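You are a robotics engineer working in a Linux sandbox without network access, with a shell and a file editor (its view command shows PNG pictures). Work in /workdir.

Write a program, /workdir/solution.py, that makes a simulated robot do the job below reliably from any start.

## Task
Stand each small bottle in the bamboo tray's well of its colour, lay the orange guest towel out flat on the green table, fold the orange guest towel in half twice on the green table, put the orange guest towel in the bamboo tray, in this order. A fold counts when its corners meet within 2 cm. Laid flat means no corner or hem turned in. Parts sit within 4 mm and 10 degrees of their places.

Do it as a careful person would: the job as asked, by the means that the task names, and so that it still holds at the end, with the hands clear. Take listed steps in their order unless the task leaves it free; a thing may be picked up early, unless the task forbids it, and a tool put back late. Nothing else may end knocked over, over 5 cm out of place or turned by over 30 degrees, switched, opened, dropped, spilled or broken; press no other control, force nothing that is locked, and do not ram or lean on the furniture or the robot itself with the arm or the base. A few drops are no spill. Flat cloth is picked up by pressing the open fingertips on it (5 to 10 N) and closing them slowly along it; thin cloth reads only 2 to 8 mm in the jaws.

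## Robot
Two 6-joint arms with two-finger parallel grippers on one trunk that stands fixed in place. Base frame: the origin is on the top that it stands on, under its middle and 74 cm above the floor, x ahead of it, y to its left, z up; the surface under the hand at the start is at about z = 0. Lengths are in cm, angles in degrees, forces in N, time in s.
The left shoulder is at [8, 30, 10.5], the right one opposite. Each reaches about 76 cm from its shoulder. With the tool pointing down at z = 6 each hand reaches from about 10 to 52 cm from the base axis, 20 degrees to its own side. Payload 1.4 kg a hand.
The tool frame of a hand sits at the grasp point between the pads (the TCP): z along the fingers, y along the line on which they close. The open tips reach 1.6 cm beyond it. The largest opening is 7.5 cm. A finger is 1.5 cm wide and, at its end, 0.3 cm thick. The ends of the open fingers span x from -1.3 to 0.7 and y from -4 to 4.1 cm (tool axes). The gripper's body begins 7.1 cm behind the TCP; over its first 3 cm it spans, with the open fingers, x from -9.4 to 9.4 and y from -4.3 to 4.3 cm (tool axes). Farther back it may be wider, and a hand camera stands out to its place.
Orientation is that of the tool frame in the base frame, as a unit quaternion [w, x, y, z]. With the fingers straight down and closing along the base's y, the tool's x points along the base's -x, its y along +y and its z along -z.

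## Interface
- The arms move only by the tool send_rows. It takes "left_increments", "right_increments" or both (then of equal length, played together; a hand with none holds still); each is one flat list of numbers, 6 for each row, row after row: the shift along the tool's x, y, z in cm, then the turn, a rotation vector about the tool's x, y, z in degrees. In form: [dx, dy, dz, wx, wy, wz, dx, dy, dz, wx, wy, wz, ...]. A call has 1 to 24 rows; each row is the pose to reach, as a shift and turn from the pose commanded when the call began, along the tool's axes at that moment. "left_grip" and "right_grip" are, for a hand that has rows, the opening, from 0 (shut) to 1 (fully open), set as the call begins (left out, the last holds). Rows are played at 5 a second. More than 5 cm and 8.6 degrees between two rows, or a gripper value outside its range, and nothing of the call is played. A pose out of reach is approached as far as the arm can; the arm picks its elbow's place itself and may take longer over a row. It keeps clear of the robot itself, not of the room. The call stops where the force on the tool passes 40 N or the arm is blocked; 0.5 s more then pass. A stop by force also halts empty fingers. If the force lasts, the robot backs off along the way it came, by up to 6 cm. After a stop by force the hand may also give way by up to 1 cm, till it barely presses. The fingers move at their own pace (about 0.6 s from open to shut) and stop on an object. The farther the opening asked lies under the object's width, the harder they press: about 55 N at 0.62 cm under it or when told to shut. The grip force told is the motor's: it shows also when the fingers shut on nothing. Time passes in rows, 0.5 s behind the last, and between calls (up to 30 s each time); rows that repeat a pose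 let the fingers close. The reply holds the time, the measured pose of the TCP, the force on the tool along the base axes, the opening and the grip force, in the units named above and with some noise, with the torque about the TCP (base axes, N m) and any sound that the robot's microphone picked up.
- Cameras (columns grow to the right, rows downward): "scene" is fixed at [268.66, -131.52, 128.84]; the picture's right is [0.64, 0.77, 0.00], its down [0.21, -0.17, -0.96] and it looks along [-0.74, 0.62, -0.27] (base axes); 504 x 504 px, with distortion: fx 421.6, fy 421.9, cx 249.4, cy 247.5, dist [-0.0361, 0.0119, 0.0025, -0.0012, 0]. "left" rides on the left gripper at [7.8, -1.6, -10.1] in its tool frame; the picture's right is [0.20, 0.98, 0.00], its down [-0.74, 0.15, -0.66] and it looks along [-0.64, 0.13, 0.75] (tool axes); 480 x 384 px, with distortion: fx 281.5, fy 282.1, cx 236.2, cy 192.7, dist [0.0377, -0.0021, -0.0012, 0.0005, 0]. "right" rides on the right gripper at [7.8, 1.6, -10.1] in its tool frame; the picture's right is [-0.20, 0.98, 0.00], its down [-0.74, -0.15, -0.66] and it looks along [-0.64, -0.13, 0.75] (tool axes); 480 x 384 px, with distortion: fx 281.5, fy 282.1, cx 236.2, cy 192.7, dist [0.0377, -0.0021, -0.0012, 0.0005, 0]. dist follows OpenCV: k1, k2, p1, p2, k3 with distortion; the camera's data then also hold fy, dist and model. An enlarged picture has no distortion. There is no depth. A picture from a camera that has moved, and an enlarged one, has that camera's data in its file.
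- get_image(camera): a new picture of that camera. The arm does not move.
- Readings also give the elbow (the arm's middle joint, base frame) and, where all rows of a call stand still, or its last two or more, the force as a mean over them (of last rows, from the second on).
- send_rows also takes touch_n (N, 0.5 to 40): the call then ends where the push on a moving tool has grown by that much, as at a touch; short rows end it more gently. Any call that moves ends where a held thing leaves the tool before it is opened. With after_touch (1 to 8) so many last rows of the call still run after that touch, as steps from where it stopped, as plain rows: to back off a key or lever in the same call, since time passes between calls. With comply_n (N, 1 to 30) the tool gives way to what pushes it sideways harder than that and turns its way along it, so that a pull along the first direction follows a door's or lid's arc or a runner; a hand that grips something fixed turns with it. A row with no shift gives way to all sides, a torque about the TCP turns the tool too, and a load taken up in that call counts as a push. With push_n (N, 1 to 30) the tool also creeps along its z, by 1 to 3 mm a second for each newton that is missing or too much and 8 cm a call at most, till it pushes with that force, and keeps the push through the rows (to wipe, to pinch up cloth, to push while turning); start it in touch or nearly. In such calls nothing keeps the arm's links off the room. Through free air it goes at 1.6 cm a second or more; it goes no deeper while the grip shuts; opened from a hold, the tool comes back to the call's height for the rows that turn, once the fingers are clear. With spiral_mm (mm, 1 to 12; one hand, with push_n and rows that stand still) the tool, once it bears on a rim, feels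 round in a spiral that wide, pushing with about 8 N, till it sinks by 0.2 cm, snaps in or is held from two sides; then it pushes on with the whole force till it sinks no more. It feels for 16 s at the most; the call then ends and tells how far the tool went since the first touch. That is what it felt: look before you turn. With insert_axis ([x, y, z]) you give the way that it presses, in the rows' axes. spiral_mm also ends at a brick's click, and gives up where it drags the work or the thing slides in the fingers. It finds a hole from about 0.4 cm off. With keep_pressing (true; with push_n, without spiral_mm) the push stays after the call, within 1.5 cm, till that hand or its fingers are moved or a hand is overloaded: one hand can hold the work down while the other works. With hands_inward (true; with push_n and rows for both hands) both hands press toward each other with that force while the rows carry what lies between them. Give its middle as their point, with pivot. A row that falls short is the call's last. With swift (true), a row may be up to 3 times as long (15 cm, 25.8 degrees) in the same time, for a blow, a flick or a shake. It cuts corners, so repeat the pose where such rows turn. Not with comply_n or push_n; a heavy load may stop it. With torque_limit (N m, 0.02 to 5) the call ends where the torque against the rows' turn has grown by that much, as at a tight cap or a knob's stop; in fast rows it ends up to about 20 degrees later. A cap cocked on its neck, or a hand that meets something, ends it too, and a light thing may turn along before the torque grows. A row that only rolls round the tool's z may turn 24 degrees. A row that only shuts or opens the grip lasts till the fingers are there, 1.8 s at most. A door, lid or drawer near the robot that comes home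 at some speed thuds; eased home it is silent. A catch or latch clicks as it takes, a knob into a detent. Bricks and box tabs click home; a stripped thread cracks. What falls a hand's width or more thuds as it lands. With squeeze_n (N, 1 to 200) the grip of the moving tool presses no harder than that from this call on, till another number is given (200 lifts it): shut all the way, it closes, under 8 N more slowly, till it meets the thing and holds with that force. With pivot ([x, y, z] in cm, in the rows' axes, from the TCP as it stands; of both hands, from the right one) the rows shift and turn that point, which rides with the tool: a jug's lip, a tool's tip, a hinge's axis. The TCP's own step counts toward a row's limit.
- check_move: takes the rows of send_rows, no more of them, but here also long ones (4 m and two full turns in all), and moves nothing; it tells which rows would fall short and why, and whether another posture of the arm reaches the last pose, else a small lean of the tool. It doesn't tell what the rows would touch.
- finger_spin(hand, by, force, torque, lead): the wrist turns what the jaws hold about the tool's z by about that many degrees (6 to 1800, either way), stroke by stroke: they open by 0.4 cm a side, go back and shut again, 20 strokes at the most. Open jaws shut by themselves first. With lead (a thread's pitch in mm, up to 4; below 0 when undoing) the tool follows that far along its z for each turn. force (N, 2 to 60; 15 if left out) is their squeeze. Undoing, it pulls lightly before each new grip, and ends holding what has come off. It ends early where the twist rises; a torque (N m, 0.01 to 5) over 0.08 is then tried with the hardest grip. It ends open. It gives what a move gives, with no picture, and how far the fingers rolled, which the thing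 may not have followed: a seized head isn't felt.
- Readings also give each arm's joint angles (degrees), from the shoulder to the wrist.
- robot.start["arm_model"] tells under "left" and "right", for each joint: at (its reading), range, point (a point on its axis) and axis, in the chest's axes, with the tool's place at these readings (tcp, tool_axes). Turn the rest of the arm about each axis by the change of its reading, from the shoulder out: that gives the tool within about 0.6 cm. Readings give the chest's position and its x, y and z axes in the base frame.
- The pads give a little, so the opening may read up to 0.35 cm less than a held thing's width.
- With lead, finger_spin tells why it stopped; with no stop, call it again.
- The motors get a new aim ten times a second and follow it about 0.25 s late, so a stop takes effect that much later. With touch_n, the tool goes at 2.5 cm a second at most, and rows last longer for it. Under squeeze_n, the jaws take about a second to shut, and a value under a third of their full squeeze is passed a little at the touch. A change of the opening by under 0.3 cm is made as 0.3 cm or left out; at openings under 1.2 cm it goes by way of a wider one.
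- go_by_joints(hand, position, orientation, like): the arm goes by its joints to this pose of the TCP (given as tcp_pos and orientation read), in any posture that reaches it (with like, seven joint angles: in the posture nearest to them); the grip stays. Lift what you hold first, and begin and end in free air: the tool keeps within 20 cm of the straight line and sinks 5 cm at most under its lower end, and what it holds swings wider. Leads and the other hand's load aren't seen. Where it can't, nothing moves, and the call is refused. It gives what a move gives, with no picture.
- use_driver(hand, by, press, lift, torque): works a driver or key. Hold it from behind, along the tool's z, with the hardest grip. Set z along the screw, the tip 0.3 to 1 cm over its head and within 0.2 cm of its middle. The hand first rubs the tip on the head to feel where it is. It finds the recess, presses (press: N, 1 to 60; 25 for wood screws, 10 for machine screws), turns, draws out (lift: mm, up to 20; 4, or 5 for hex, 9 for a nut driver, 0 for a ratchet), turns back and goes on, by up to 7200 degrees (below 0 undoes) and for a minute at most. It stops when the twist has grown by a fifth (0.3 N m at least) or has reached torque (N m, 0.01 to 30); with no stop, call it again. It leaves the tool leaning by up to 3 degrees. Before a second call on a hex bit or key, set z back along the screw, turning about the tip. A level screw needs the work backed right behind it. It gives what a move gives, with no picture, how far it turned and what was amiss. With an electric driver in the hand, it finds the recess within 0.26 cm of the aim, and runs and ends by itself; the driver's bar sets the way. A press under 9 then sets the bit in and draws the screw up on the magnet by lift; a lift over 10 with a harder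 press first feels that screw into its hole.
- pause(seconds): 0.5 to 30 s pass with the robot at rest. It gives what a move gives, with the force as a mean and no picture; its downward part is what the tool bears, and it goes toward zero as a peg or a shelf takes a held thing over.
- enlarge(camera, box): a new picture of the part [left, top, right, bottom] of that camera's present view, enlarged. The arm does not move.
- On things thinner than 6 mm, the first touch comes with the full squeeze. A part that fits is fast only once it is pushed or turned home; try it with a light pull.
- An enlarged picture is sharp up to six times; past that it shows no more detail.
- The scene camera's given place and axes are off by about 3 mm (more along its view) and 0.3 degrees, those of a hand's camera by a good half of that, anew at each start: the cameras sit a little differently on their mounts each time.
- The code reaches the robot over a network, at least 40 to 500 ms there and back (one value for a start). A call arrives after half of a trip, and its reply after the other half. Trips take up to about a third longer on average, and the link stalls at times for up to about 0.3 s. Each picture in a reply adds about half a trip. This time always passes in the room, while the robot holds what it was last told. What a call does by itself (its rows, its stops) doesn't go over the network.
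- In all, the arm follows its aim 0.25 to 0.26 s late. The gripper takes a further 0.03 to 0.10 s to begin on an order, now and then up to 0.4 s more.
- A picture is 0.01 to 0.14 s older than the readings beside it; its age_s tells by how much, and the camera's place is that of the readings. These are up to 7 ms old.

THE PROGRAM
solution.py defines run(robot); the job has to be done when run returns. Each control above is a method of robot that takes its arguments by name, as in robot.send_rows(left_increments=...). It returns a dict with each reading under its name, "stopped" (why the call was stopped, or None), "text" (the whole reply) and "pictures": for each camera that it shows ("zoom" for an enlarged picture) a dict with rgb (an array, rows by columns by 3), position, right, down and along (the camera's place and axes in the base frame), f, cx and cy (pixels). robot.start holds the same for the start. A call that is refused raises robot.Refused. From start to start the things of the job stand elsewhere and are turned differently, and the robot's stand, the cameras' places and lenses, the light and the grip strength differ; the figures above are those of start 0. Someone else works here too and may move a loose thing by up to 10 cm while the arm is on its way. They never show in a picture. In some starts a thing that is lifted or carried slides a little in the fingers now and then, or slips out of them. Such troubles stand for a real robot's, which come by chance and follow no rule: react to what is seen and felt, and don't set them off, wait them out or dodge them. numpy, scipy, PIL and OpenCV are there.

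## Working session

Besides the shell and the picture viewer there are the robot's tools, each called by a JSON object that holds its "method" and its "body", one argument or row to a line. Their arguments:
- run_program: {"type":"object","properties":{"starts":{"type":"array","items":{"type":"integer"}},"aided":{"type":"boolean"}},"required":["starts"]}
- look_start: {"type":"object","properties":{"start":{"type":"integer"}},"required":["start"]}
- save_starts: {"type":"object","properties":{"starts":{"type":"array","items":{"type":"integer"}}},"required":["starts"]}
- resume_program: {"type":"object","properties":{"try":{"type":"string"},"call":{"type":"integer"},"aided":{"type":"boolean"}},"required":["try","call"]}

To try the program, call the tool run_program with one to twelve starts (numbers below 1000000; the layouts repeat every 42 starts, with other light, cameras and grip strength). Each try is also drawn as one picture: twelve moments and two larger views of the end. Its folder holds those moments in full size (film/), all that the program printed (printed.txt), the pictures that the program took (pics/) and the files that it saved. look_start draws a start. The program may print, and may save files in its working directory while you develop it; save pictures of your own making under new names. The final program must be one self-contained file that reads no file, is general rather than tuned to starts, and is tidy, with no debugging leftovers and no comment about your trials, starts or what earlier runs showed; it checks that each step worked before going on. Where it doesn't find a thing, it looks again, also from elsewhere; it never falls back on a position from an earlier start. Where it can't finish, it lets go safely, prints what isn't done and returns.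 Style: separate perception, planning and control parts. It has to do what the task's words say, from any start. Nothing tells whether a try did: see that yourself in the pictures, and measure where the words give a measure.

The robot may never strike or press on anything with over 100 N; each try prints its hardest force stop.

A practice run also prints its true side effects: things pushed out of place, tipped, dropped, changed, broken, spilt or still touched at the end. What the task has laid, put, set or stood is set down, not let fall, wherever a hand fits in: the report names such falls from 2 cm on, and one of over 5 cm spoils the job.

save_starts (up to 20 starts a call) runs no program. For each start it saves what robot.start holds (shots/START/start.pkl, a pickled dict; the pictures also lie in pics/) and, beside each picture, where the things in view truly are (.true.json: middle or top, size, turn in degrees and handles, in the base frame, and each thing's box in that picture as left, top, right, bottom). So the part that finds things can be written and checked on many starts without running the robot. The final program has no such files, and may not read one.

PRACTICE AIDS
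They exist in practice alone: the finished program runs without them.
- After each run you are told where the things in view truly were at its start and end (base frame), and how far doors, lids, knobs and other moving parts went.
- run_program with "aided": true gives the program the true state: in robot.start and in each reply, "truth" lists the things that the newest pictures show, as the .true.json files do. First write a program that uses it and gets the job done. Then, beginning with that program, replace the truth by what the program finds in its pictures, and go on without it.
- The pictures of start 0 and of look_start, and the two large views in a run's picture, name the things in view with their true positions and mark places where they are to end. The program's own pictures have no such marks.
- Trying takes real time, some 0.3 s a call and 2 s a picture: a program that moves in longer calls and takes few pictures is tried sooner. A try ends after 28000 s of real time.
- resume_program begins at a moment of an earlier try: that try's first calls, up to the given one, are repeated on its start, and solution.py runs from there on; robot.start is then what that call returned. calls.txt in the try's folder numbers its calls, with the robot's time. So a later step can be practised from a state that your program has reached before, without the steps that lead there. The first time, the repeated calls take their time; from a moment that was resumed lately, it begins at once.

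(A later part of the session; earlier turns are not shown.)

```bash
cd /workdir && cat src/40_control.py src/45_skills.py src/70_main.py src/22_map.py
```

```text
# ======================================================================================
# Control: paths played as rows, touching, gripping
# ======================================================================================

ROW_TURN, ROWS_PER_CALL = 7.2, 24
FAST, SLOW = 4.0, 1.5


class Motion:
    """Drives the arms in true poses, through their calibrated models."""

    def __init__(self, robot):
        self.robot = robot
        self.readings = robot.start
        self.arms = {hand: Arm(hand, robot.start) for hand in HANDS}

    def joints(self, hand):
        return self.arms[hand].read_joints(*tool_reading(self.readings, hand))

    def pose(self, hand):
        return self.arms[hand].pose(self.joints(hand))

    def width(self, hand):
        return self.readings[hand + "_width"]

    def force(self, hand):
        return np.array(self.readings.get(hand + "_mean force") or self.readings[hand + "_wrist_force"])

    def play(self, rows, grips=None, **options):
        """Plays up to 24 rows of joints a hand, from where the hands are; False if it was stopped."""
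        for hand, joints in rows.items():
            origin, frame = tool_reading(self.readings, hand)
            places, axes = self.arms[hand].read_pose(joints)
            steps = np.hstack([(places - origin) @ frame, to_rotvec(frame.T @ axes)])
            options[hand + "_increments"] = steps.ravel().tolist()
        for hand, opening in (grips or {}).items():
            options[hand + "_grip"] = float(np.clip(opening / FULL_OPENING, 0, 1))
        try:
            self.readings = self.robot.send_rows(**options)
        except self.robot.Refused as refusal:
            raise Setback(f"a move was refused: {refusal}") from None
        return not self.readings["stopped"]

    def follow(self, paths, pace=FAST, grips=None, **options):
        """Follows finely sampled joint paths together, at `pace` cm a row at most."""
        paths = {hand: resampled(path, 6 * len(path)) for hand, path in paths.items()}
        efforts = []
        for hand, path in paths.items():
            places, axes = self.arms[hand].read_pose(path)
            turns = norm(to_rotvec(np.swapaxes(axes[:-1], -1, -2) @ axes[1:]))
            efforts.append(np.maximum(norm(np.diff(places, axis=0)) / pace, turns / ROW_TURN))
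        progress = np.concatenate([[0], np.cumsum(np.max(efforts, axis=0) + 1e-9)])
        reached = 0.0
        while reached < progress[-1]:
            last = self.call_end(paths, progress, reached)
            count = int(np.ceil(last - reached)) + 2
            speeds = np.minimum(np.minimum(np.arange(1, count + 1), np.arange(count, 0, -1)), 3)
            marks = reached + np.cumsum([0, *speeds]) / speeds.sum() * (last - reached)
            rows = {}
            for hand, path in paths.items():
                joints = np.column_stack([np.interp(marks, progress, joint) for joint in path.T])
                rows[hand] = (joints + np.linspace(1, 0, count + 1)[:, None] ** 2 * (self.joints(hand) - joints[0]))[1:]
            if not self.play(rows, grips, **options):
                return False
            if any(norm(self.pose(hand)[0] - self.arms[hand].pose(joints[-1])[0]) > 3.5 for hand, joints in rows.items()):
                got = marks[1 + sum(joint_distance(joints, self.joints(hand)) for hand, joints in rows.items()).argmin()]
                if not reached + 1 < got < last:
                    return False
                last = got
            reached = last
        return True

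    def call_end(self, paths, progress, reached):
        """How far along the paths one call may go. The robot keeps each arm clear of where the other stood as it began."""
        end, then = progress[-1], np.searchsorted(progress, reached)
        if len(paths) == 2:
            first, second = (self.arms[hand].all_spheres(path[then:], self.width(hand)) for hand, path in paths.items())
            gaps = np.minimum(sphere_gap(first, second[0]), sphere_gap(first[0], second))
            tight = (gaps < np.minimum(1.5, sphere_gap(first, second) - 0.7)) & (progress[then:] > reached + 0.5)
            end = min(progress[then:][tight], default=end)
        calls = 1 + int((end - reached) / (ROWS_PER_CALL - 2))
        return end if calls == 1 else reached + (end - reached) / calls

    def line(self, hand, waypoints):
        """The joint path straight through (place, axes) waypoints; axes of None are kept."""
        place, axes = self.pose(hand)
        share = np.linspace(0, 1, 25)[1:, None]
        places, frames = [place[None]], [axes[None]]
        for goal, goal_axes in waypoints:
            goal_axes = axes if goal_axes is None else goal_axes
            places.append(place + share * (goal - place))
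            frames.append(axes @ from_rotvec(share * to_rotvec(axes.T @ goal_axes)))
            place, axes = goal, goal_axes
        return self.arms[hand].reach(np.concatenate(places), np.concatenate(frames))

    def glide(self, waypoints, pace=FAST, grips=None, **options):
        return self.follow({hand: self.line(hand, way) for hand, way in waypoints.items()}, pace, grips, **options)

    def shift(self, shifts, pace=SLOW, grips=None, **options):
        return self.glide({hand: [(self.pose(hand)[0] + by, None)] for hand, by in shifts.items()},
                          pace, grips, **options)

    def hold_still(self, hands, rows=3, grips=None, **options):
        return self.play({hand: np.tile(self.joints(hand), (rows, 1)) for hand in hands}, grips, **options)

    def set_jaws(self, grips, rows=3, **options):
        return self.hold_still(grips, rows, grips, **options)

    def settle(self, hand, place, axes, within=0.07):
        """Creeps up on a pose until the readings agree with it or something resists; gives the miss."""
        for _ in range(4):
            if norm(self.pose(hand)[0] - place) < within or norm(self.force(hand)) > 7:
                break
            self.glide({hand: [(place, axes)]}, SLOW)
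        return norm(self.pose(hand)[0] - place)


class Skills(Motion):
    """Moves that need a plan: travelling, looking, reaching down."""

    def __init__(self, robot):
        super().__init__(robot)
        self.cameras = {hand: Camera(self.arms[hand], robot.start["pictures"][hand]) for hand in HANDS}
        self.random = np.random.default_rng(0)

    def body(self, hand):
        return self.arms[hand].all_spheres(self.joints(hand), self.width(hand))

    def clearance(self, hand, floor=TRAVEL_FLOOR, **more):
        neighbour = self.body(OTHER[hand])
        return lambda joints: self.arms[hand].clearance(joints, neighbour=neighbour, floor=floor, **more)

    def rise(self, hand, height=HOVER):
        place = self.pose(hand)[0]
        if place[2] < height - 1:
            self.glide({hand: [(at_height(place, height), None)]})

    def travel(self, hand, goal, opening=None):
        """Takes an empty hand over everything on the table to a posture."""
        self.rise(hand)
        path = plan_travel(self.joints(hand), goal, self.clearance(hand), self.random)
        moved = self.follow({hand: path}, grips=None if opening is None else {hand: opening})
        if not moved or joint_distance(self.joints(hand), goal) > 15:
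            raise Setback(f"the {hand} arm was stopped on its way")

    def park(self, hand):
        """Draws an arm back to its own side."""
        try:
            self.travel(hand, parked(hand), FULL_OPENING)
        except Setback:
            self.unfold(hand)
            self.travel(hand, parked(hand), FULL_OPENING)

    def withdraw(self):
        """Parks both arms, first the one that is nearer to its own side."""
        for hand in sorted(HANDS, key=lambda hand: -SIDE[hand] * self.pose(hand)[0][1]):
            self.park(hand)

    def unfold(self, hand):
        """Frees an arm that has come too close to the robot: up, and away from its shoulder."""
        arm, joints = self.arms[hand], self.joints(hand)
        tries = joints + self.random.normal(size=(300, 6)) * 12
        tries = tries[(arm.joint_margin(tries) > 2) & (arm.pose(tries)[0][:, 2] > self.pose(hand)[0][2])]
        gaps = self.clearance(hand, 0.0)(np.linspace(joints, tries, 5)[1:]).sum(axis=0)
        if len(tries):
            self.follow({hand: np.linspace(joints, tries[gaps.argmax()], 12)}, SLOW)

    def snap(self, hand):
        return View(self.cameras[hand], self.robot.get_image(camera=hand)["pictures"][hand])

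    def view_from(self, hand, joints):
        self.travel(hand, joints, FULL_OPENING)
        self.hold_still([hand], 1)
        return self.snap(hand)

    def viewpoints(self, hand, targets, distances, steepness):
        """Postures to look from, with what each shows of the targets and how finely."""
        arm = self.arms[hand]
        joints = view_candidates(arm, targets, distances, steepness, self.clearance(hand), self.random)
        shown = visibility(self.cameras[hand], joints, targets, hiding=self.body(OTHER[hand]))
        return joints, shown, sharpness(arm, joints, targets)


def run(robot):
    skills = Skills(robot)
    scene = Scene(skills)
    bottles, towel = BottleWork(skills, scene), TowelWork(skills, scene)
    steps = [("finding the wells and the bottles", lambda: persist(scene.survey, 3), skills.withdraw),
             ("standing the bottles in their wells", bottles.run, bottles.free_hands),
             ("laying the towel flat, folding it and putting it in the tray", towel.run, towel.free_hands),
             ("the last check of the bottles", bottles.run, bottles.free_hands)]
    for index, (_, step, let_go) in enumerate(steps):
        try:
            step()
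        except Setback as setback:
            with contextlib.suppress(Setback):
                let_go()
            print(f"Giving up: {setback}. Not done: " + "; ".join(name for name, _, _ in steps[index:]) + ".")
            return
    print("Done: the bottles stand in their wells and the folded towel lies in the tray.")


MAP_STEP, MAP_ORIGIN = 0.5, np.array([-6.0, -84.0])
MAP_CELLS = at_height(MAP_ORIGIN + np.moveaxis(np.indices((150, 345)), 0, -1) * MAP_STEP, 0)


def round_kernel(radius):
    return cv2.getStructuringElement(cv2.MORPH_ELLIPSE, (2 * radius + 1, 2 * radius + 1))


def closed(mask, radius):
    return cv2.morphologyEx(mask.astype(np.uint8), cv2.MORPH_CLOSE, round_kernel(radius)) > 0


def opened(mask, radius):
    return cv2.morphologyEx(mask.astype(np.uint8), cv2.MORPH_OPEN, round_kernel(radius)) > 0


def largest_part(mask):
    labels, count = ndimage.label(mask)
    return labels == 1 + np.bincount(labels.ravel())[1:].argmax() if count else mask


def distance_from(mask, step=MAP_STEP):
    """A function that gives the level distance of points from the marked cells; negative inside."""
    field = np.full(mask.shape, 99.0)
    if mask.any():
        field = (ndimage.distance_transform_edt(~mask) - ndimage.distance_transform_edt(mask) + mask - 0.5) * step

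    def lookup(points):
        cells = (np.asarray(points)[..., :2] - MAP_ORIGIN) / step
        return ndimage.map_coordinates(field, cells.reshape(-1, 2).T, order=1, mode="nearest").reshape(cells.shape[:-1])

    return lookup


class TableMap:
    """The table from above: what is bare, what the towel covers and where other things stand."""

    def __init__(self, views):
        bare, seen = np.zeros((2,) + MAP_CELLS.shape[:2], bool)
        towel, bamboo = np.zeros((2,) + bare.shape)
        for view in views:
            rays = view.pose[0] - MAP_CELLS
            steep = rays[..., 2] / norm(rays) > 0.45
            bare |= steep & (view.sample(view.mask("table"), MAP_CELLS) > 0.9)
            seen |= steep & (view.sample(view.lit, MAP_CELLS) > 0.9)
            towel += steep * view.sample(view.mask("towel"), MAP_CELLS)
            bamboo += steep * view.sample(view.mask("bamboo"), MAP_CELLS)
        self.towel = largest_part(opened((towel > 0.5 + bamboo) & ~bare, 2))
        free = closed(opened(closed(bare | self.towel, 2), 4), 2)
        top = np.zeros(free.shape, np.uint8)
        cv2.fillConvexPoly(top, cv2.convexHull(cv2.findNonZero(free.astype(np.uint8))), 1)
        self.room = distance_from(~free)
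        self.inside = distance_from(top == 0)
        self.clutter = Block(TRAY_TOP, distance_from(opened((top > 0) & ~free, 2)))
        self.heap = Block(7.0, distance_from(self.towel))
        self.unseen = MAP_CELLS[(top > 0) & ~free & ~seen]


class Tray:
    """The bamboo tray, placed by its row of wells; `along` points from the wells to the bed."""

    def __init__(self, wells, views):
        self.wells = dict(wells)
        places = np.array(list(wells.values()))[:, :2]
        middle = places.mean(axis=0)
        sides = np.outer([1, -1], across(np.linalg.svd(places - middle)[2][0]))
        probes = at_height(middle + sides[:, None] * np.arange(5, 25)[:, None], TRAY_FLOOR)
        self.along = sides[sum(view.sample(view.mask("bamboo"), probes).sum(axis=1) for view in views).argmax()]
        self.centre = middle + WELL_ROW_OFFSET * self.along
        self.bed = self.centre + BED_OFFSET * self.along
        self.block = Block(TRAY_TOP, self.side_distance)
        self.walls = Block(TRAY_TOP, lambda points: np.maximum(self.side_distance(points), -self.bed_distance(points)))

    def side_distance(self, points):
        return Site(self.centre, heading(self.along)).box_distance(points, (TRAY_LENGTH, TRAY_WIDTH))

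    def bed_distance(self, points):
        return Site(self.bed, heading(self.along)).box_distance(points, BED_SIZE)


def looks_bare(view, spot):
    points = plane_grid(spot, 2.5, 0.5, 0)
    return view.sample(view.mask("towel") + view.mask("bamboo") / 5, points).mean() < 0.08


def fit_plane_move(pairs):
    """The turn and shift on which most (before, after) pairs of points agree, as a function, or None."""
    def fitted(before, after):
        before, after = before @ [1, 1j], after @ [1, 1j]
        twist = np.exp(1j * np.angle(np.sum((after - after.mean()) * np.conj(before - before.mean()))))

        def move(points):
            moved = (points[..., :2] @ [1, 1j] - before.mean()) * twist + after.mean()
            return np.stack([moved.real, moved.imag], -1)

        return move

    votes = [norm(fitted(*np.stack(two, 1))(pairs[:, 0]) - pairs[:, 1]) < 0.5
             for two in itertools.combinations(pairs, 2) if norm(two[0][0] - two[1][0]) > 6]
    agreed = pairs[max(votes, key=np.sum, default=np.zeros(len(pairs), bool))]
    return fitted(agreed[:, 0], agreed[:, 1]) if len(agreed) > 3 else None
```

```bash
cd /workdir && cat exp/common.py exp/tw.py exp/e20.py exp/e25.py exp/e26.py; cat off.py
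```

```text
# ---------------- dev helpers
import time,pickle,os,sys
np.set_printoptions(precision=2,suppress=True,linewidth=170)
class Dev:
    def __init__(s,robot,m=None):
        s.r=robot;s.t0=time.time();s.truth=robot.start.get('truth')
        if 'left' not in robot.start.get('pictures',{}) or 'right' not in robot.start.get('pictures',{}):
            P={}
            for h in HANDS: r=robot.get_image(camera=h);P[h]=r['pictures'][h]
            robot.start=dict(robot.pause(seconds=0.5));robot.start['pictures']=P
        s.m=m or Motion(robot)
    def say(s,tag,*hands):
        l=s.m.readings
        for h in hands or HANDS:
            p,R=s.m.pose(h);print(f"{tag} {h[0]} t={l['clock']:.0f} p={p} z={R[:,2]} F={s.m.force(h)} w={l[h+'_width']} g={l[h+'_grip_force']} {l['stopped'] or ''}",flush=True)
    def zoom(s,c=(33,0,8),half=36):
        k=s.sc=getattr(s,'sc',None) or s.r.start['pictures'].get('scene') or s.r.get_image(camera='scene')['pictures']['scene']
        X=np.array([k['right'],k['down'],k['along']])@(np.array(c)-k['position']);u=X[:2]/X[2]*k['f']+[k['cx'],k['cy']];r=half/X[2]*k['f']
        r=s.r.enlarge(camera='scene',box=[int(v) for v in np.clip([u[0]-r,u[1]-r,u[0]+r,u[1]+r],0,503)])
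        if r.get('truth'): s.truth=r['truth']
    def pic(s,h):
        r=s.r.get_image(camera=h)
        if r.get('truth'): s.truth=r['truth']
        return r['pictures'][h]
    def towel(s,tag='',**kw):
        s.zoom(**kw)
        for o in s.truth or []:
            if 'towel' in o['name']:
                C=np.array(o['own_corners']);print(tag,'TOWEL',o['own_corners'],'top',o['top_z'],'open',o['lies_open'],'edges',norm(C-np.roll(C,-1,0)),flush=True);return C
    def goq(s,goals):
        s.m.follow({h:np.linspace(s.m.joints(h),q,40) for h,q in goals.items()})
    def pinch(s,T,opening=3.5,push=7,look=False,above=4):
        """T: hand -> (xy, axes)"""
        m=s.m
        m.glide({h:[(at_height(p,2+above),R)] for h,(p,R) in T.items()},grips={h:opening for h in T})
        m.shift({h:-UP*(above-1.5) for h in T});s.say('near',*T)
        m.hold_still(T,10,push_n=push);s.say('push',*T)
        if look:[s.pic(h) for h in T]
        m.set_jaws({h:0 for h in T},6,push_n=push);s.say('shut',*T)
REST=np.array([0,-5,95,85,0,0.])
class Tap:
    def __init__(s,r): s.r=r;s.log=[];s.start=r.start;s.Refused=r.Refused;s.n=0;s.truth=None;s.trace=[]
    def __getattr__(s,n):
        f=getattr(s.r,n)
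        def g(**k):
            r=f(**k);s.n+=1
            if r.get('truth'): s.truth=r['truth']
            if n=='get_image' and k['camera']!='scene': s.log.append((k['camera'],{'pictures':r['pictures'],'truth':r.get('truth'),'n':s.n}))
            if 'clock' in r: s.trace.append((s.n,n,k,{a:b for a,b in r.items() if a not in('pictures','truth','text')}))
            if r.get('stopped') and 'sank and' not in r['stopped']: print('STOPPED',s.n,r['stopped'][:90])
            return r
        return g
    def save(s): pickle.dump((dict(s.start),s.log),open('log.pkl','wb'));pickle.dump(s.trace,open('trace.pkl','wb'))

def save_state(k,sc,name='state.pkl'):
    pickle.dump(dict(errors={h:k.arms[h].errors for h in HANDS},wells=sc.tray.wells,along=sc.tray.along,bottles={c:(b.foot,b.axis) for c,b in sc.bottles.items()}),open(name,'wb'))
def restore(robot,run):
    """Skills and Scene of an earlier run, for a resumed program"""
    start,log=pickle.load(open(f'/workdir/runs/{run}/log.pkl','rb'));st=pickle.load(open(f'/workdir/runs/{run}/state.pkl','rb'))
    now=robot.pause(seconds=0.5);robot.start=start;k=Skills(robot);k.readings=now
    for h in HANDS:k.arms[h].set_errors(st['errors'][h])
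    sc=Scene(k);scan=[View(k.cameras[h],r['pictures'][h]) for h,r in log[:10]]
    sc.table=TableMap(scan);sc.tray=Tray(st['wells'],scan);sc.tray.__init__(st['wells'],scan);sc.bottles={c:Bottle(*b) for c,b in st['bottles'].items()}
    save_state(k,sc);return k,sc
def guarded(f):
    def run(robot):
        import traceback
        robot=Tap(robot)
        try: f(robot)
        except Exception as e: print('FAILED',robot.n,repr(e),[f'{t.name}:{t.lineno}' for t in traceback.extract_tb(e.__traceback__)][1:])
        finally: robot.save()
    return run

import glob
A=np.array
CAL={17:'021_start17',26:'021_start26',32:'021_start32',14:'023_start14',1:'023_start1',39:'023_start39',3:'020_start3',8:'020_start8'}
def boot(robot,n=None):
    """Skills, Scene, Dev with a calibration saved earlier for the same start (n: for resumed programs)"""
    if n is None:
        for n,run in CAL.items():
            st=pickle.load(open(f'/workdir/shots/{n}/start.pkl','rb'))
            if norm(A(st['pictures']['scene']['position'])-robot.start['pictures']['scene']['position'])<0.01: break
        else: raise Exception('no calibration')
    k,sc=restore(robot,CAL[n]);d=Dev(robot,k);d.n=n
    return k,sc,d
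def over(k,h,c,dist=(38,55),spread=(22,15)):
    T=at_height(A(c)[:2]+np.mgrid[-1:2,-1:2].reshape(2,-1).T*spread,0)
    J,shown,f=k.viewpoints(h,T,dist,55)
    return k.view_from(h,J[(shown.sum(1)+f.min(1)*2-joint_distance(J,k.joints(h))/300).argmax()])
def grab(k,d,T,opening=3.5,push=7,look=False):
    """T: hand -> (xy, yaw)"""
    P={}
    for h,(p,yaw) in T.items():
        arm=k.arms[h];q=arm.reach(at_height(p,3.0),tool_axes(yaw));R=arm.pose(q)[1]
        if k.pose(h)[0][2]>9 and norm(k.pose(h)[0][:2]-p[:2])>8: k.travel(h,arm.reach(at_height(p,HOVER),R),opening)
        P[h]=(p,R)
    d.pinch(P,opening,push,look,above=5)
def draw(o,name,marks=(),site=None):
    c=o.border.mean(0);g=plane_grid(c,32,.125,.3)[::-1,::-1]
    best=max(o.views,key=lambda v:v.sample(v.mask('towel'),at_height(FINE_CELLS[o.mask][::50],.3)).sum())
    im=np.ascontiguousarray((np.clip(best.sample(best.image,g),0,1)*255).astype(np.uint8))
    px=lambda p:np.round(np.stack([(c[1]+32-A(p)[...,1])*8,(c[0]+32-A(p)[...,0])*8],-1)).astype(np.int32)
    for p in px(o.border[::3]):
        if 0<=p.min() and p.max()<513: im[p[1],p[0]]=(0,0,255)
    for q in o.corners[:8]:
        cv2.circle(im,tuple(px(q.tip).tolist()),4,(255,255,255),1);cv2.putText(im,f'{q.doubt:.1f} {q.runs[0]:.0f}/{q.runs[1]:.0f}',tuple((px(q.tip)+[5,-4]).tolist()),0,.4,(255,255,255),1)
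    for i,p in enumerate(marks): cv2.putText(im,str(i),tuple((px(p)+[-4,4]).tolist()),0,.45,(0,0,0),2)
    if site: cv2.polylines(im,[px(site.point(A([22,22,-22,-22]),A([14.5,-14.5,-14.5,14.5])))],True,(0,255,255),1)
    os.makedirs('pics',exist_ok=True);cv2.imwrite(f'pics/o_{name}.png',im[...,::-1])
def corners(robot):
    for o in robot.truth or []:
        if 'towel' in o['name']: return A(o['own_corners']),o
    return np.zeros((4,3)),dict(lies_open=0,top_z=0)
def show(robot,W,tag):
    C,o=corners(robot);draw(W.outline,f'{robot.n:03d}_{tag}',C,W.site)
    print(tag,'n',robot.n,'C',C.tolist(),'open',o['lies_open'],'top',o['top_z'],'area',round(W.outline.area),flush=True);return C
SITES={17:(A([36.,0]),0),14:(A([36,-5.]),0),3:(A([36.,0]),0),8:(A([36.,-1]),0),1:(A([36.,-2]),3),26:(A([35.,-4]),0),32:(A([39.,-18]),-3),39:(A([35.,15]),0)}
def wboot(robot,n=None):
    k,sc,d=boot(robot,n);W=TowelWork(k,sc);sc.bottles.update({c+'2':Bottle(at_height(w,TRAY_FLOOR),UP) for c,w in sc.tray.wells.items()});W.site=Site(*SITES[d.n]);return k,sc,d,W
def nearest(o,p): return min(o.corners,key=lambda c:norm(c.tip-A(p)[:2]))
def both(d): [d.pic(h) for h in HANDS]

def sheet_line(W,yaw=None):
    S=W.outline.sheet(W.site.yaw if yaw is None else yaw);print('  sheet',S.centre,round(S.yaw,1),S.size,[(c.tip.round(1).tolist(),round(float(c.doubt),1)) for c in S.corners.values()],'rag',round(S.raggedness,1),flush=True);return S
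def trace_work(W,d,zoom=True,pics=False,cy=None):
    """prints after takes, carries and releases"""
    k=W.skills
    def wrapm(name,after):
        f=getattr(W,name)
        def g(*a,**kw):
            r=None
            try: r=f(*a,**kw);return r
            finally: after(r)
        setattr(W,name,g)
    def st(tag): print(' ',tag,d.r.n,*(f"{h[0]} {W.tips(h).round(1)} w{k.width(h)}" for h in W.held),flush=True)
    def tw(tag):
        if zoom: d.towel('   '+tag,c=(34,W.site.centre[1] if cy is None else cy,6),half=24)
    def shut(r):
        st('shut')
        if pics:[d.pic(h) for h in W.held]
    wrapm('shut',shut);wrapm('shift_seen',lambda r:print('  shift',r));wrapm('tension',lambda r:print('  T',round(W.span(),1),np.round(r,1),end=''))
    if zoom: wrapm('carry',lambda r:(st('carry'),tw('')))
    wrapm('let_go',lambda r:tw('open'))

def hook(W,name,after,before=None):
    f=getattr(W,name)
    def g(*a,**kw):
        if before: before(*a,**kw)
        r=f(*a,**kw);after(r);return r
    setattr(W,name,g)
def trace_spread(robot,W,d,verbose=False):
    k=W.skills;st={'C':np.zeros((4,3)),'stage':0}
    def looked(o):
        C,t=corners(robot);st['C']=C;st['open']=t['lies_open'];draw(W.outline,f'{robot.n:03d}',C,W.site)
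    def reviewed(stage):
        C=st['C'];o=W.outline;S=W.sheet();was=st['stage'];st['stage']=stage
        print(f" n{robot.n} t{k.readings['clock']:.0f} S{was}>{stage} {st['open']} sz {S.size.round(1)} rag {S.raggedness:.1f}",end='')
        if was:
            L=S.local(C);two=W.expected[1]==2;i=np.argsort(C[:,2]+10*(L[:,1]>0)*two);D=norm(C[:,None,:2]-C[:,:2]);E=W.expected[0]
            off=L[i[[1,3]]]-L[i[[0,2]]] if two else L[i[1:]]-L[i[0]]
            print(f' at {S.centre.round()} {S.yaw:.0f} err {E.local(S.centre).round()} {S.yaw-E.yaw:.0f} off',*('(%.1f %.1f)'%tuple(p) for p in off),'d',np.sort(D,1)[:,1].max().round(1) if two else D.max().round(1),end='')
            d.zoom(c=(*S.centre,2),half=17)
        print(flush=True)
    def chosen(G):
        print(' ',*(f"c{norm(st['C'][:,:2]-p.point).argmin()}+{norm(st['C'][:,:2]-p.point).min():.0f}" for h,(p,q) in G.items()),end=' ')
    def stretched(span):
        print(f'span {span:.1f}',end='')
        if verbose: d.zoom(c=(42,W.site.centre[1],22),half=32)
    def folded(fold,grips):
        print(f'  fold pull {fold.pull:.0f}',end=' ')
    def shifted(s):
        if st['stage']: print(s.round(1),end='')
    hook(W,'look',looked);hook(W,'review',reviewed);hook(W,'choose_corners',chosen);hook(W,'stretch',stretched);hook(W,'fold',lambda r:0,folded);hook(W,'shift_seen',shifted)
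    hook(W,'prepare',lambda r:print('site',W.site.centre,W.site.yaw));hook(W,'shut',lambda r:print('w',*(k.width(h) for h in W.held),end=' '))

def which(robot):
    k=robot.get_image(camera='scene')['pictures']['scene']
    for n in CAL:
        st=pickle.load(open(f'/workdir/shots/{n}/start.pkl','rb'))
        if norm(A(st['pictures']['scene']['position'])-k['position'])<0.01: return n
def snapper(robot,W,d,S):
    def snap(tag,hands=None):
        hands=list(W.held) if hands is None else hands
        C,_=corners(robot);c=np.mean([W.tips(h) for h in hands],0) if hands else C.mean(0)
        d.zoom(c=at_height(c,max(c[2]-8,3)),half=22);C,o=corners(robot)
        f=lambda P:' '.join('(%.1f %.1f %.1f)'%(*S.local(p),p[2]) for p in P)
        print(f'   {tag} {robot.n} C',f(C),'|',f([W.tips(h) for h in hands]),'d %.1f'%norm(C[:,None,:2]-C[:,:2]).max(),o['lies_open'],flush=True)
    return snap
def top_view(W,d,hand='left'):
    W.expected=ideal_sheet(W.scene.tray.bed,heading(W.scene.tray.along),SHEET_SIZES[3]),4
    W.review(3)
TOWEL_MOVES=9
@guarded
def run(robot):
    k,sc,d,W=wboot(robot);trace_spread(robot,W,d)
    W.run();print('DONE')
def phases(robot,W,d):
    k=W.skills;st={}
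    def snap(tag):
        S=st['S'];d.zoom(c=(*W.expected[0].centre,4),half=26);C,_=corners(robot)
        f=lambda P:' '.join('(%.1f %.1f %.1f)'%(*S.local(p),p[2]) for p in P)
        print(f'   {tag} {robot.n} C',f(C),'|',f([W.tips(h) for h in st['h']]),flush=True)
    def begin(grips,**kw): st['S']=W.sheet();st['h']=list(grips);snap('pre  ');print('   pinch',*(st['S'].local(p.point).round(1) for p,q in grips.values()),*(yaw_and_slant(k.arms[h].pose(q)[1]).round() for h,(p,q) in grips.items()))
    hook(W,'take',lambda r:snap('taken'),begin);hook(W,'carry',lambda r:snap('carry'));hook(W,'let_go',lambda r:snap('open '))
@guarded
def run(robot):
    k,sc,d,W=wboot(robot,which(robot));trace_spread(robot,W,d);phases(robot,W,d)
    W.site=Site(*{1:(A([36,-2.5]),0),8:(A([36,-1.5]),0),3:(A([36.5,0]),0),14:(A([37.5,-4.5]),0),26:(A([33.5,-1.5]),0),17:(A([35,0.]),0)}[d.n])
    W.expected=ideal_sheet(W.site.centre,W.site.yaw,SHEET_SIZES[1]),1
    stage=W.review(0)
    for i in range(5):
        (0,W.halve,W.quarter,W.stow)[stage]();stage=W.review(stage)
        if stage in (0,4): break
    print('DONE')
TOWEL_MOVES=13
@guarded
def run(robot):
    k=Skills(robot);sc=Scene(k);d=Dev(robot,k);B=BottleWork(k,sc);W=TowelWork(k,sc)
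    persist(sc.survey,3);save_state(k,sc)
    B.run();print('bottles done',robot.n,k.readings['clock'],flush=True);save_state(k,sc)
    trace_spread(robot,W,d);W.run();B.run();print('DONE',robot.n,k.readings['clock'])
import sys,pickle,time,glob,re,os
_src=''.join(open(f).read() for f in sorted(glob.glob('/workdir/src/[0-9]*.py')))
exec(_src,globals())
np.set_printoptions(precision=2,suppress=True,linewidth=170)
from mont import mont
def load(run,cal=True,upto=10**9):
    start,log=pickle.load(open(f'/workdir/runs/{run}/log.pkl','rb'));arms={h:Arm(h,start) for h in HANDS};cams={h:Camera(arms[h],start['pictures'][h]) for h in HANDS}
    V=[]
    for h,r in log:
        v=View(cams[h],r['pictures'][h]);v.n=r.get('n',0);v.truth=r.get('truth');v.rgb=r['pictures'][h]['rgb'];V.append(v)
    L=None
    f=f'/workdir/runs/{run}/state.pkl'
    if os.path.exists(f):
        st=pickle.load(open(f,'rb'))
        for h in HANDS: arms[h].set_errors(st['errors'][h])
        L=st
    elif cal:
        S=[s for v in V if v.n<=upto for s in sight_landmarks(v)];L,e=calibrate(list(arms.values()),S)
    return arms,V,L
def u8(v): return (np.clip(v.image,0,1)*255).astype(np.uint8)
```

```bash
cd /workdir && cat src/10_geometry.py
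```

```text
"""Stands the bottles in their wells, spreads the towel, folds it twice and puts it in the tray.

Lengths are in cm, angles in degrees, forces in N. The parts are: geometry, perception,
planning, control and the job itself.
"""
import contextlib
import itertools
from dataclasses import dataclass
from typing import Callable

import cv2
import numpy as np
from scipy import ndimage
from scipy.interpolate import BPoly
from scipy.linalg import block_diag
from scipy.optimize import least_squares
from scipy.sparse import csr_matrix
from scipy.sparse.csgraph import dijkstra
from scipy.spatial.transform import Rotation

HANDS = ("left", "right")
SIDE = {"left": 1, "right": -1}
OTHER = {"left": "right", "right": "left"}
UP = np.array([0.0, 0.0, 1.0])

BOTTLE_RADIUS, BOTTLE_HEIGHT, CAP_RADIUS = 1.4, 7.8, 1.1
LABEL_FOOT, LABEL_TOP = 2.6, 4.45
GREY_TRAY_FLOOR = 0.4
TRAY_LENGTH, TRAY_WIDTH, TRAY_TOP, TRAY_FLOOR = 33.6, 21.0, 2.6, 0.6
WELL_RADIUS, RING_RADIUS, WELL_PITCH, WELL_ROW_OFFSET = 1.52, 2.0, 4.1, 14.0
BED_OFFSET, BED_SIZE = 2.7, (27.0, 19.8)
TOWEL_WIDTH, TOWEL_LENGTH, TOWEL_THICKNESS = 27.6, 43.5, 0.6


class Setback(Exception):
    """A step did not work out; the caller may look again and retry."""


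# ======================================================================================
# Geometry: rotations, the arms' kinematics and clearances
# ======================================================================================

FINGERS_DOWN = np.diag([-1.0, 1.0, -1.0])
JOINT_LOW = np.array([-148.0, -88.0, 35.0, -88.0, -88.0, -118.0])
JOINT_HIGH = np.array([148.0, 118.0, 175.0, 88.0, 88.0, 118.0])
HOME = np.array([0.0, 24.9, 72.7, 82.3, 0.0, 0.0])
JOINT_SOFTNESS = np.array([0.0, 0.07, 0.06, 0.2, 0.3, 0.0])
ERROR_SPREAD = np.array([0.7, 0.6, 0.6, 3, 2, 4] + [0.12] * 3 + [0.2] * 3 + [0.2] * 3 + [0.4])
SHOULDER_OFFSET, UPPER_ARM, WRIST_DROP = 2.0, 26.4, 7.4
FOREARM = np.array([24.5, 0.0, 6.0])
WRIST_TO_TCP = np.array([-4.4, 0.0, -16.62])
TIP_REACH, FULL_OPENING = 1.6, 7.5


def turn(axis, degrees):
    """Rotation matrices about the x, y or z axis (0, 1, 2) for any array of angles."""
    angle = np.radians(degrees)
    i, j = (axis + 1) % 3, (axis + 2) % 3
    matrix = np.zeros(np.shape(angle) + (3, 3))
    matrix[..., axis, axis] = 1
    matrix[..., i, i] = matrix[..., j, j] = np.cos(angle)
    matrix[..., j, i] = np.sin(angle)
    matrix[..., i, j] = -np.sin(angle)
    return matrix


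def to_rotvec(matrix):
    return Rotation.from_matrix(matrix).as_rotvec(degrees=True)


def from_rotvec(degrees):
    return Rotation.from_rotvec(np.reshape(degrees, (-1, 3)), degrees=True).as_matrix().reshape(np.shape(degrees) + (3,))


def norm(vectors):
    return np.linalg.norm(vectors, axis=-1)


def unit(vectors):
    return vectors / np.maximum(norm(vectors), 1e-9)[..., None]


def heading(vector):
    return np.degrees(np.arctan2(vector[..., 1], vector[..., 0]))


def direction(degrees):
    return np.stack([np.cos(np.radians(degrees)), np.sin(np.radians(degrees))], -1)


def across(vector):
    """The plane vector turned a quarter turn to the left."""
    return np.stack([-vector[..., 1], vector[..., 0]], -1)


def wrap(degrees):
    return (degrees + 180) % 360 - 180


def at_height(points, z):
    points = np.asarray(points, float)[..., :2]
    return np.concatenate([points, np.broadcast_to(z, points.shape[:-1])[..., None]], -1)


def resampled(path, count):
    marks = np.linspace(0, len(path) - 1, count)
    return np.column_stack([np.interp(marks, np.arange(len(path)), values) for values in np.transpose(path)])


def evenly_spaced(line, count):
    lengths = np.concatenate([[0], np.cumsum(norm(np.diff(line, axis=0)) + 1e-9)])
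    return np.column_stack([np.interp(np.linspace(0, lengths[-1], count), lengths, values) for values in line.T])


def tool_axes(yaw, lean=0.0):
    """Tool orientation with level jaws; the camera looks, and the fingers lean, toward yaw."""
    return turn(2, yaw) @ turn(1, -np.asarray(lean, float)) @ FINGERS_DOWN


def tool_reading(readings, hand):
    w, x, y, z = readings[hand + "_orientation"]
    return np.array(readings[hand + "_tcp_pos"], float), Rotation.from_quat([x, y, z, w]).as_matrix()


def picture_axes(picture):
    left, _, right = np.linalg.svd(np.column_stack([picture["right"], picture["down"], picture["along"]]))
    return left @ right


@dataclass
class Site:
    """A place on the table with a heading."""
    centre: np.ndarray
    yaw: float

    def point(self, ahead, left, z=0.0):
        along = direction(self.yaw)
        return at_height(self.centre + np.multiply.outer(ahead, along) + np.multiply.outer(left, across(along)), z)

    def local(self, points):
        along = direction(self.yaw)
        return (points[..., :2] - self.centre) @ np.column_stack([along, across(along)])

    def box_distance(self, points, size):
        """The level distance of points from a rectangle of this size that lies here; negative inside."""
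        beyond = np.abs(self.local(points)) - np.divide(size, 2)
        return norm(np.maximum(beyond, 0)) + np.minimum(beyond.max(axis=-1), 0)


@dataclass
class Block:
    """An upright obstacle on the table, given by its height and the level distance from it."""
    height: float
    side_distance: Callable

    def distance(self, points):
        beside, above = self.side_distance(points), points[..., 2] - self.height
        return np.hypot(np.maximum(beside, 0), np.maximum(above, 0)) + np.minimum(np.maximum(beside, above), 0)

    def without(self, other, margin):
        """This block, less what lies within a margin of another."""
        return Block(self.height, lambda points: np.maximum(self.side_distance(points), margin - other.side_distance(points)))


@dataclass
class Bottle:
    """The middle of a bottle's foot and its axis: in the base frame, or in that of the hand that holds it."""
    foot: np.ndarray
    axis: np.ndarray

    def point(self, height):
        return self.foot + np.multiply.outer(height, self.axis)

    @property
    def cap(self):
        return self.point(BOTTLE_HEIGHT)

    @property
    def stands(self):
        return self.axis[2] > 0.95

    def block(self):
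        spine = self.point(np.linspace(0, BOTTLE_HEIGHT, 1 if self.stands else 7))[:, :2]
        height = self.cap[2] if self.stands else max(self.foot[2], self.cap[2]) + BOTTLE_RADIUS
        return Block(height, lambda points: norm(points[..., None, :2] - spine).min(axis=-1) - BOTTLE_RADIUS)


def bottle_under(cap):
    return Bottle(cap - BOTTLE_HEIGHT * UP, UP)


MAST = np.array([[0, 0, 1, 7.0]] + [[-0.16 * z, 0, z, 4.0] for z in range(6, 60, 5)] + [[-9, 0, 63, 7.0]])


def sphere_gap(first, second):
    """Least gap between two sets of spheres (x, y, z, radius), for each leading index."""
    first, second = first[..., :, None, :], second[..., None, :, :]
    return (norm(first[..., :3] - second[..., :3]) - first[..., 3] - second[..., 3]).min(axis=(-2, -1))


class Arm:
    """One arm's kinematics. Joints: swing, shoulder, elbow, wrist pitch, wrist lean, roll.

    The true angles differ from the motors' readings by offsets and by a sag under gravity, which
    the readings make up for in the home posture only, and the camera sits a little off its
    stated place. The calibration estimates these errors.
    """

    def __init__(self, hand, start):
        self.hand = hand
        self.side = SIDE[hand]
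        self.base = np.array([6.0, 30.0 * self.side, 10.5])
        self.set_errors(np.zeros(len(ERROR_SPREAD)))
        place, axes = tool_reading(start, hand)
        picture = start["pictures"][hand]
        self.camera_place = (picture["position"] - place) @ axes
        self.camera_axes = axes.T @ picture_axes(picture)

    def set_errors(self, errors):
        """Takes the errors in units of ERROR_SPREAD."""
        self.errors = errors
        self.offsets, shift, self.mount_shift, self.mount_turn, sag = np.split(errors * ERROR_SPREAD, [6, 9, 12, 15])
        self.softness = JOINT_SOFTNESS * (1 + sag)
        self.shift = shift + self.read_pose(HOME)[0] - self.read_pose(HOME + self.deflection(HOME))[0]

    def deflection(self, joints):
        """True angles less readings."""
        upper, fore, hand = np.moveaxis(np.radians(np.cumsum(joints[..., 1:4], -1) - [0, 90, 180]), -1, 0)
        wrist = -1.5 * np.sin(hand)
        elbow = wrist + 5.3 * np.cos(fore) + 1.5 * np.sin(fore)
        lean = -0.7 * np.sin(np.radians(joints[..., 4])) * np.cos(hand)
        torques = np.stack([0 * hand, elbow + 8.8 * np.sin(upper), elbow, wrist, lean, 0 * hand], -1)
        return self.offsets + self.softness * torques

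    def true_links(self, joints):
        return [(place + self.shift, axes) for place, axes in self.links(joints + self.deflection(joints))]

    def links(self, angles):
        """Places and orientations along the arm, from the shoulder to the TCP."""
        angles = np.asarray(angles, float)
        swing = turn(2, angles[..., 0])
        upper = swing @ turn(1, angles[..., 1])
        fore = upper @ turn(1, angles[..., 2] - 90)
        wrist = fore @ turn(1, angles[..., 3] - 90)
        hand = wrist @ turn(0, angles[..., 4]) @ turn(2, angles[..., 5])
        shoulder = self.base + SHOULDER_OFFSET * swing[..., 0]
        elbow = shoulder + UPPER_ARM * upper[..., 2]
        pitch = elbow + fore @ FOREARM
        centre = pitch - WRIST_DROP * wrist[..., 2]
        return [(shoulder, upper), (elbow, fore), (centre, wrist), (centre + hand @ WRIST_TO_TCP, hand @ FINGERS_DOWN)]

    def read_pose(self, joints):
        """The TCP's pose as the robot reckons it."""
        return self.links(joints)[-1]

    def pose(self, joints):
        """The TCP's true pose at these joint readings."""
        return self.true_links(joints)[-1]

    def camera(self, joints):
        place, axes = self.pose(joints)
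        return (place + axes @ (self.camera_place + self.mount_shift),
                axes @ from_rotvec(self.mount_turn) @ self.camera_axes)

    def picture_joints(self, picture):
        axes = picture_axes(picture) @ self.camera_axes.T
        return self.read_joints(picture["position"] - axes @ self.camera_place, axes)

    def read_joints(self, place, axes):
        """Inverse of read_pose; out of reach, the elbow comes out beyond its range."""
        hand = axes @ FINGERS_DOWN
        centre = place - hand @ WRIST_TO_TCP - self.base
        swing = heading(centre)
        local = turn(2, -swing) @ hand
        pitch = np.arctan2(local[..., 0, 2], local[..., 2, 2])
        lean = -np.arcsin(np.clip(local[..., 1, 2], -1, 1))
        roll = np.arctan2(local[..., 1, 0], local[..., 1, 1])
        out = norm(centre[..., :2]) - SHOULDER_OFFSET + WRIST_DROP * np.sin(pitch)
        up = centre[..., 2] + WRIST_DROP * np.cos(pitch)
        fore = norm(FOREARM)
        cosine = (out ** 2 + up ** 2 - UPPER_ARM ** 2 - fore ** 2) / (2 * UPPER_ARM * fore)
        bend = np.arccos(np.clip(cosine, -1, 1))
        shoulder = np.arctan2(out, up) - np.arctan2(fore * np.sin(bend), UPPER_ARM + fore * np.cos(bend))
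        elbow = bend + np.arctan2(FOREARM[2], FOREARM[0]) - np.maximum(cosine - 1, 0)
        rest = np.stack([shoulder, elbow, pitch + np.pi - shoulder - elbow, lean, roll], -1)
        return np.concatenate([swing[..., None], np.degrees(rest)], -1)

    def solve(self, place, axes):
        """Joint readings at which the TCP truly has this pose."""
        angles = self.read_joints(place - self.shift, axes)
        return angles - self.deflection(angles - self.offsets)

    def reach(self, place, axes):
        """Like solve, but the fingers lean away from the shoulder as far as the joints need."""
        place = np.asarray(place, float)
        outward = turn(2, heading(place - self.base))
        leans = turn(1, -np.arange(0.0, 120.0)).reshape((-1,) + (1,) * (place.ndim - 1) + (3, 3))
        joints = self.solve(place, outward @ leans @ np.swapaxes(outward, -1, -2) @ axes)
        least = np.minimum(self.joint_margin(joints), 2).argmax(axis=0)
        return np.take_along_axis(joints, least[None, ..., None], 0)[0]

    @staticmethod
    def joint_margin(joints):
        return np.minimum(joints - JOINT_LOW, JOINT_HIGH - joints).min(axis=-1)

    def spheres(self, joints, opening=FULL_OPENING, load=()):
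        """Spheres covering the arm's links, its wrist and its hand with a load (tool frame)."""
        shoulder, elbow, wrist, tool = self.true_links(joints)
        jaw = opening / 2
        fingers = [[x, sign * (jaw + y), z, radius] for sign in (-1, 1) for x, y, z, radius in (
            (-0.2, 0.1, 1.0, 0.6), (-0.6, 0.4, -0.8, 1.0), (-1.4, 0.7, -3.2, 1.8),
            (-4.6, 0.3, -4.6, 1.6), (-8.0, 0.0, -5.4, 1.5))]
        body = [[-4.4, 0, -9.0, 4.8], [-4.4, 0, -13.0, 3.3], [3.0, -self.side, -11.0, 1.0], [*self.camera_place, 2.2]]

        def carried(frame, local):
            local = np.array(local, float)
            centres = frame[0][..., None, :] + local[:, :3] @ np.swapaxes(frame[1], -1, -2)
            return at_radius(centres, local[:, 3])

        post = carried(shoulder, [[0, 0, z, radius] for z, radius in ((0, 4.9), (5, 3.5), (10, 3.5), (15, 3.5), (20, 4.2), (28.5, 7.6))])
        foot = np.array([[0, 0, 4.0, 5.4], [0, 6.5, 1, 5.9], [0, -6.5, 1, 5.9]]) + [*self.base[:2], 0, 0]
        foot = np.broadcast_to(foot, post.shape[:-2] + foot.shape)
        fore = carried(elbow, [[x, 0, 5.6, radius] for x, radius in ((0, 3.5), (6, 5.2), (12, 3.6), (18.5, 3.6), (24.3, 4.6))])
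        motors = carried(wrist, [[0, 0, 2.5, 3.8], [6.5, 0, 0, 3.7]])
        return np.concatenate([foot, post, fore], -2), motors, carried(tool, fingers + body + list(load))

    def all_spheres(self, joints, opening=FULL_OPENING):
        return np.concatenate(self.spheres(joints, opening), -2)

    def clearance(self, joints, blocks=(), neighbour=None, opening=FULL_OPENING, load=(), floor=0.0):
        """Least gap to the arm itself, the mast, the other arm's spheres, blocks and a floor."""
        links, motors, hand = self.spheres(joints, opening, load)
        front = np.concatenate([motors, hand], -2)
        moving = np.concatenate([links[..., 5:, :], front], -2)
        gaps = [sphere_gap(hand, links), sphere_gap(motors, links[..., :9, :]), sphere_gap(moving, MAST),
                (front[..., 2] - front[..., 3]).min(-1) - floor,
                ((self.links(joints)[2][0] - self.base)[..., :2] * direction(joints[..., 0])).sum(-1) - 4]
        if neighbour is not None:
            gaps.append(sphere_gap(moving, neighbour) - 1.0)
        gaps += [(block.distance(front) - front[..., 3]).min(-1) for block in blocks]
        return np.min(gaps, axis=0)


def at_radius(centres, radii):
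    return np.concatenate([centres, np.broadcast_to(radii, centres.shape[:-1])[..., None]], -1)
```

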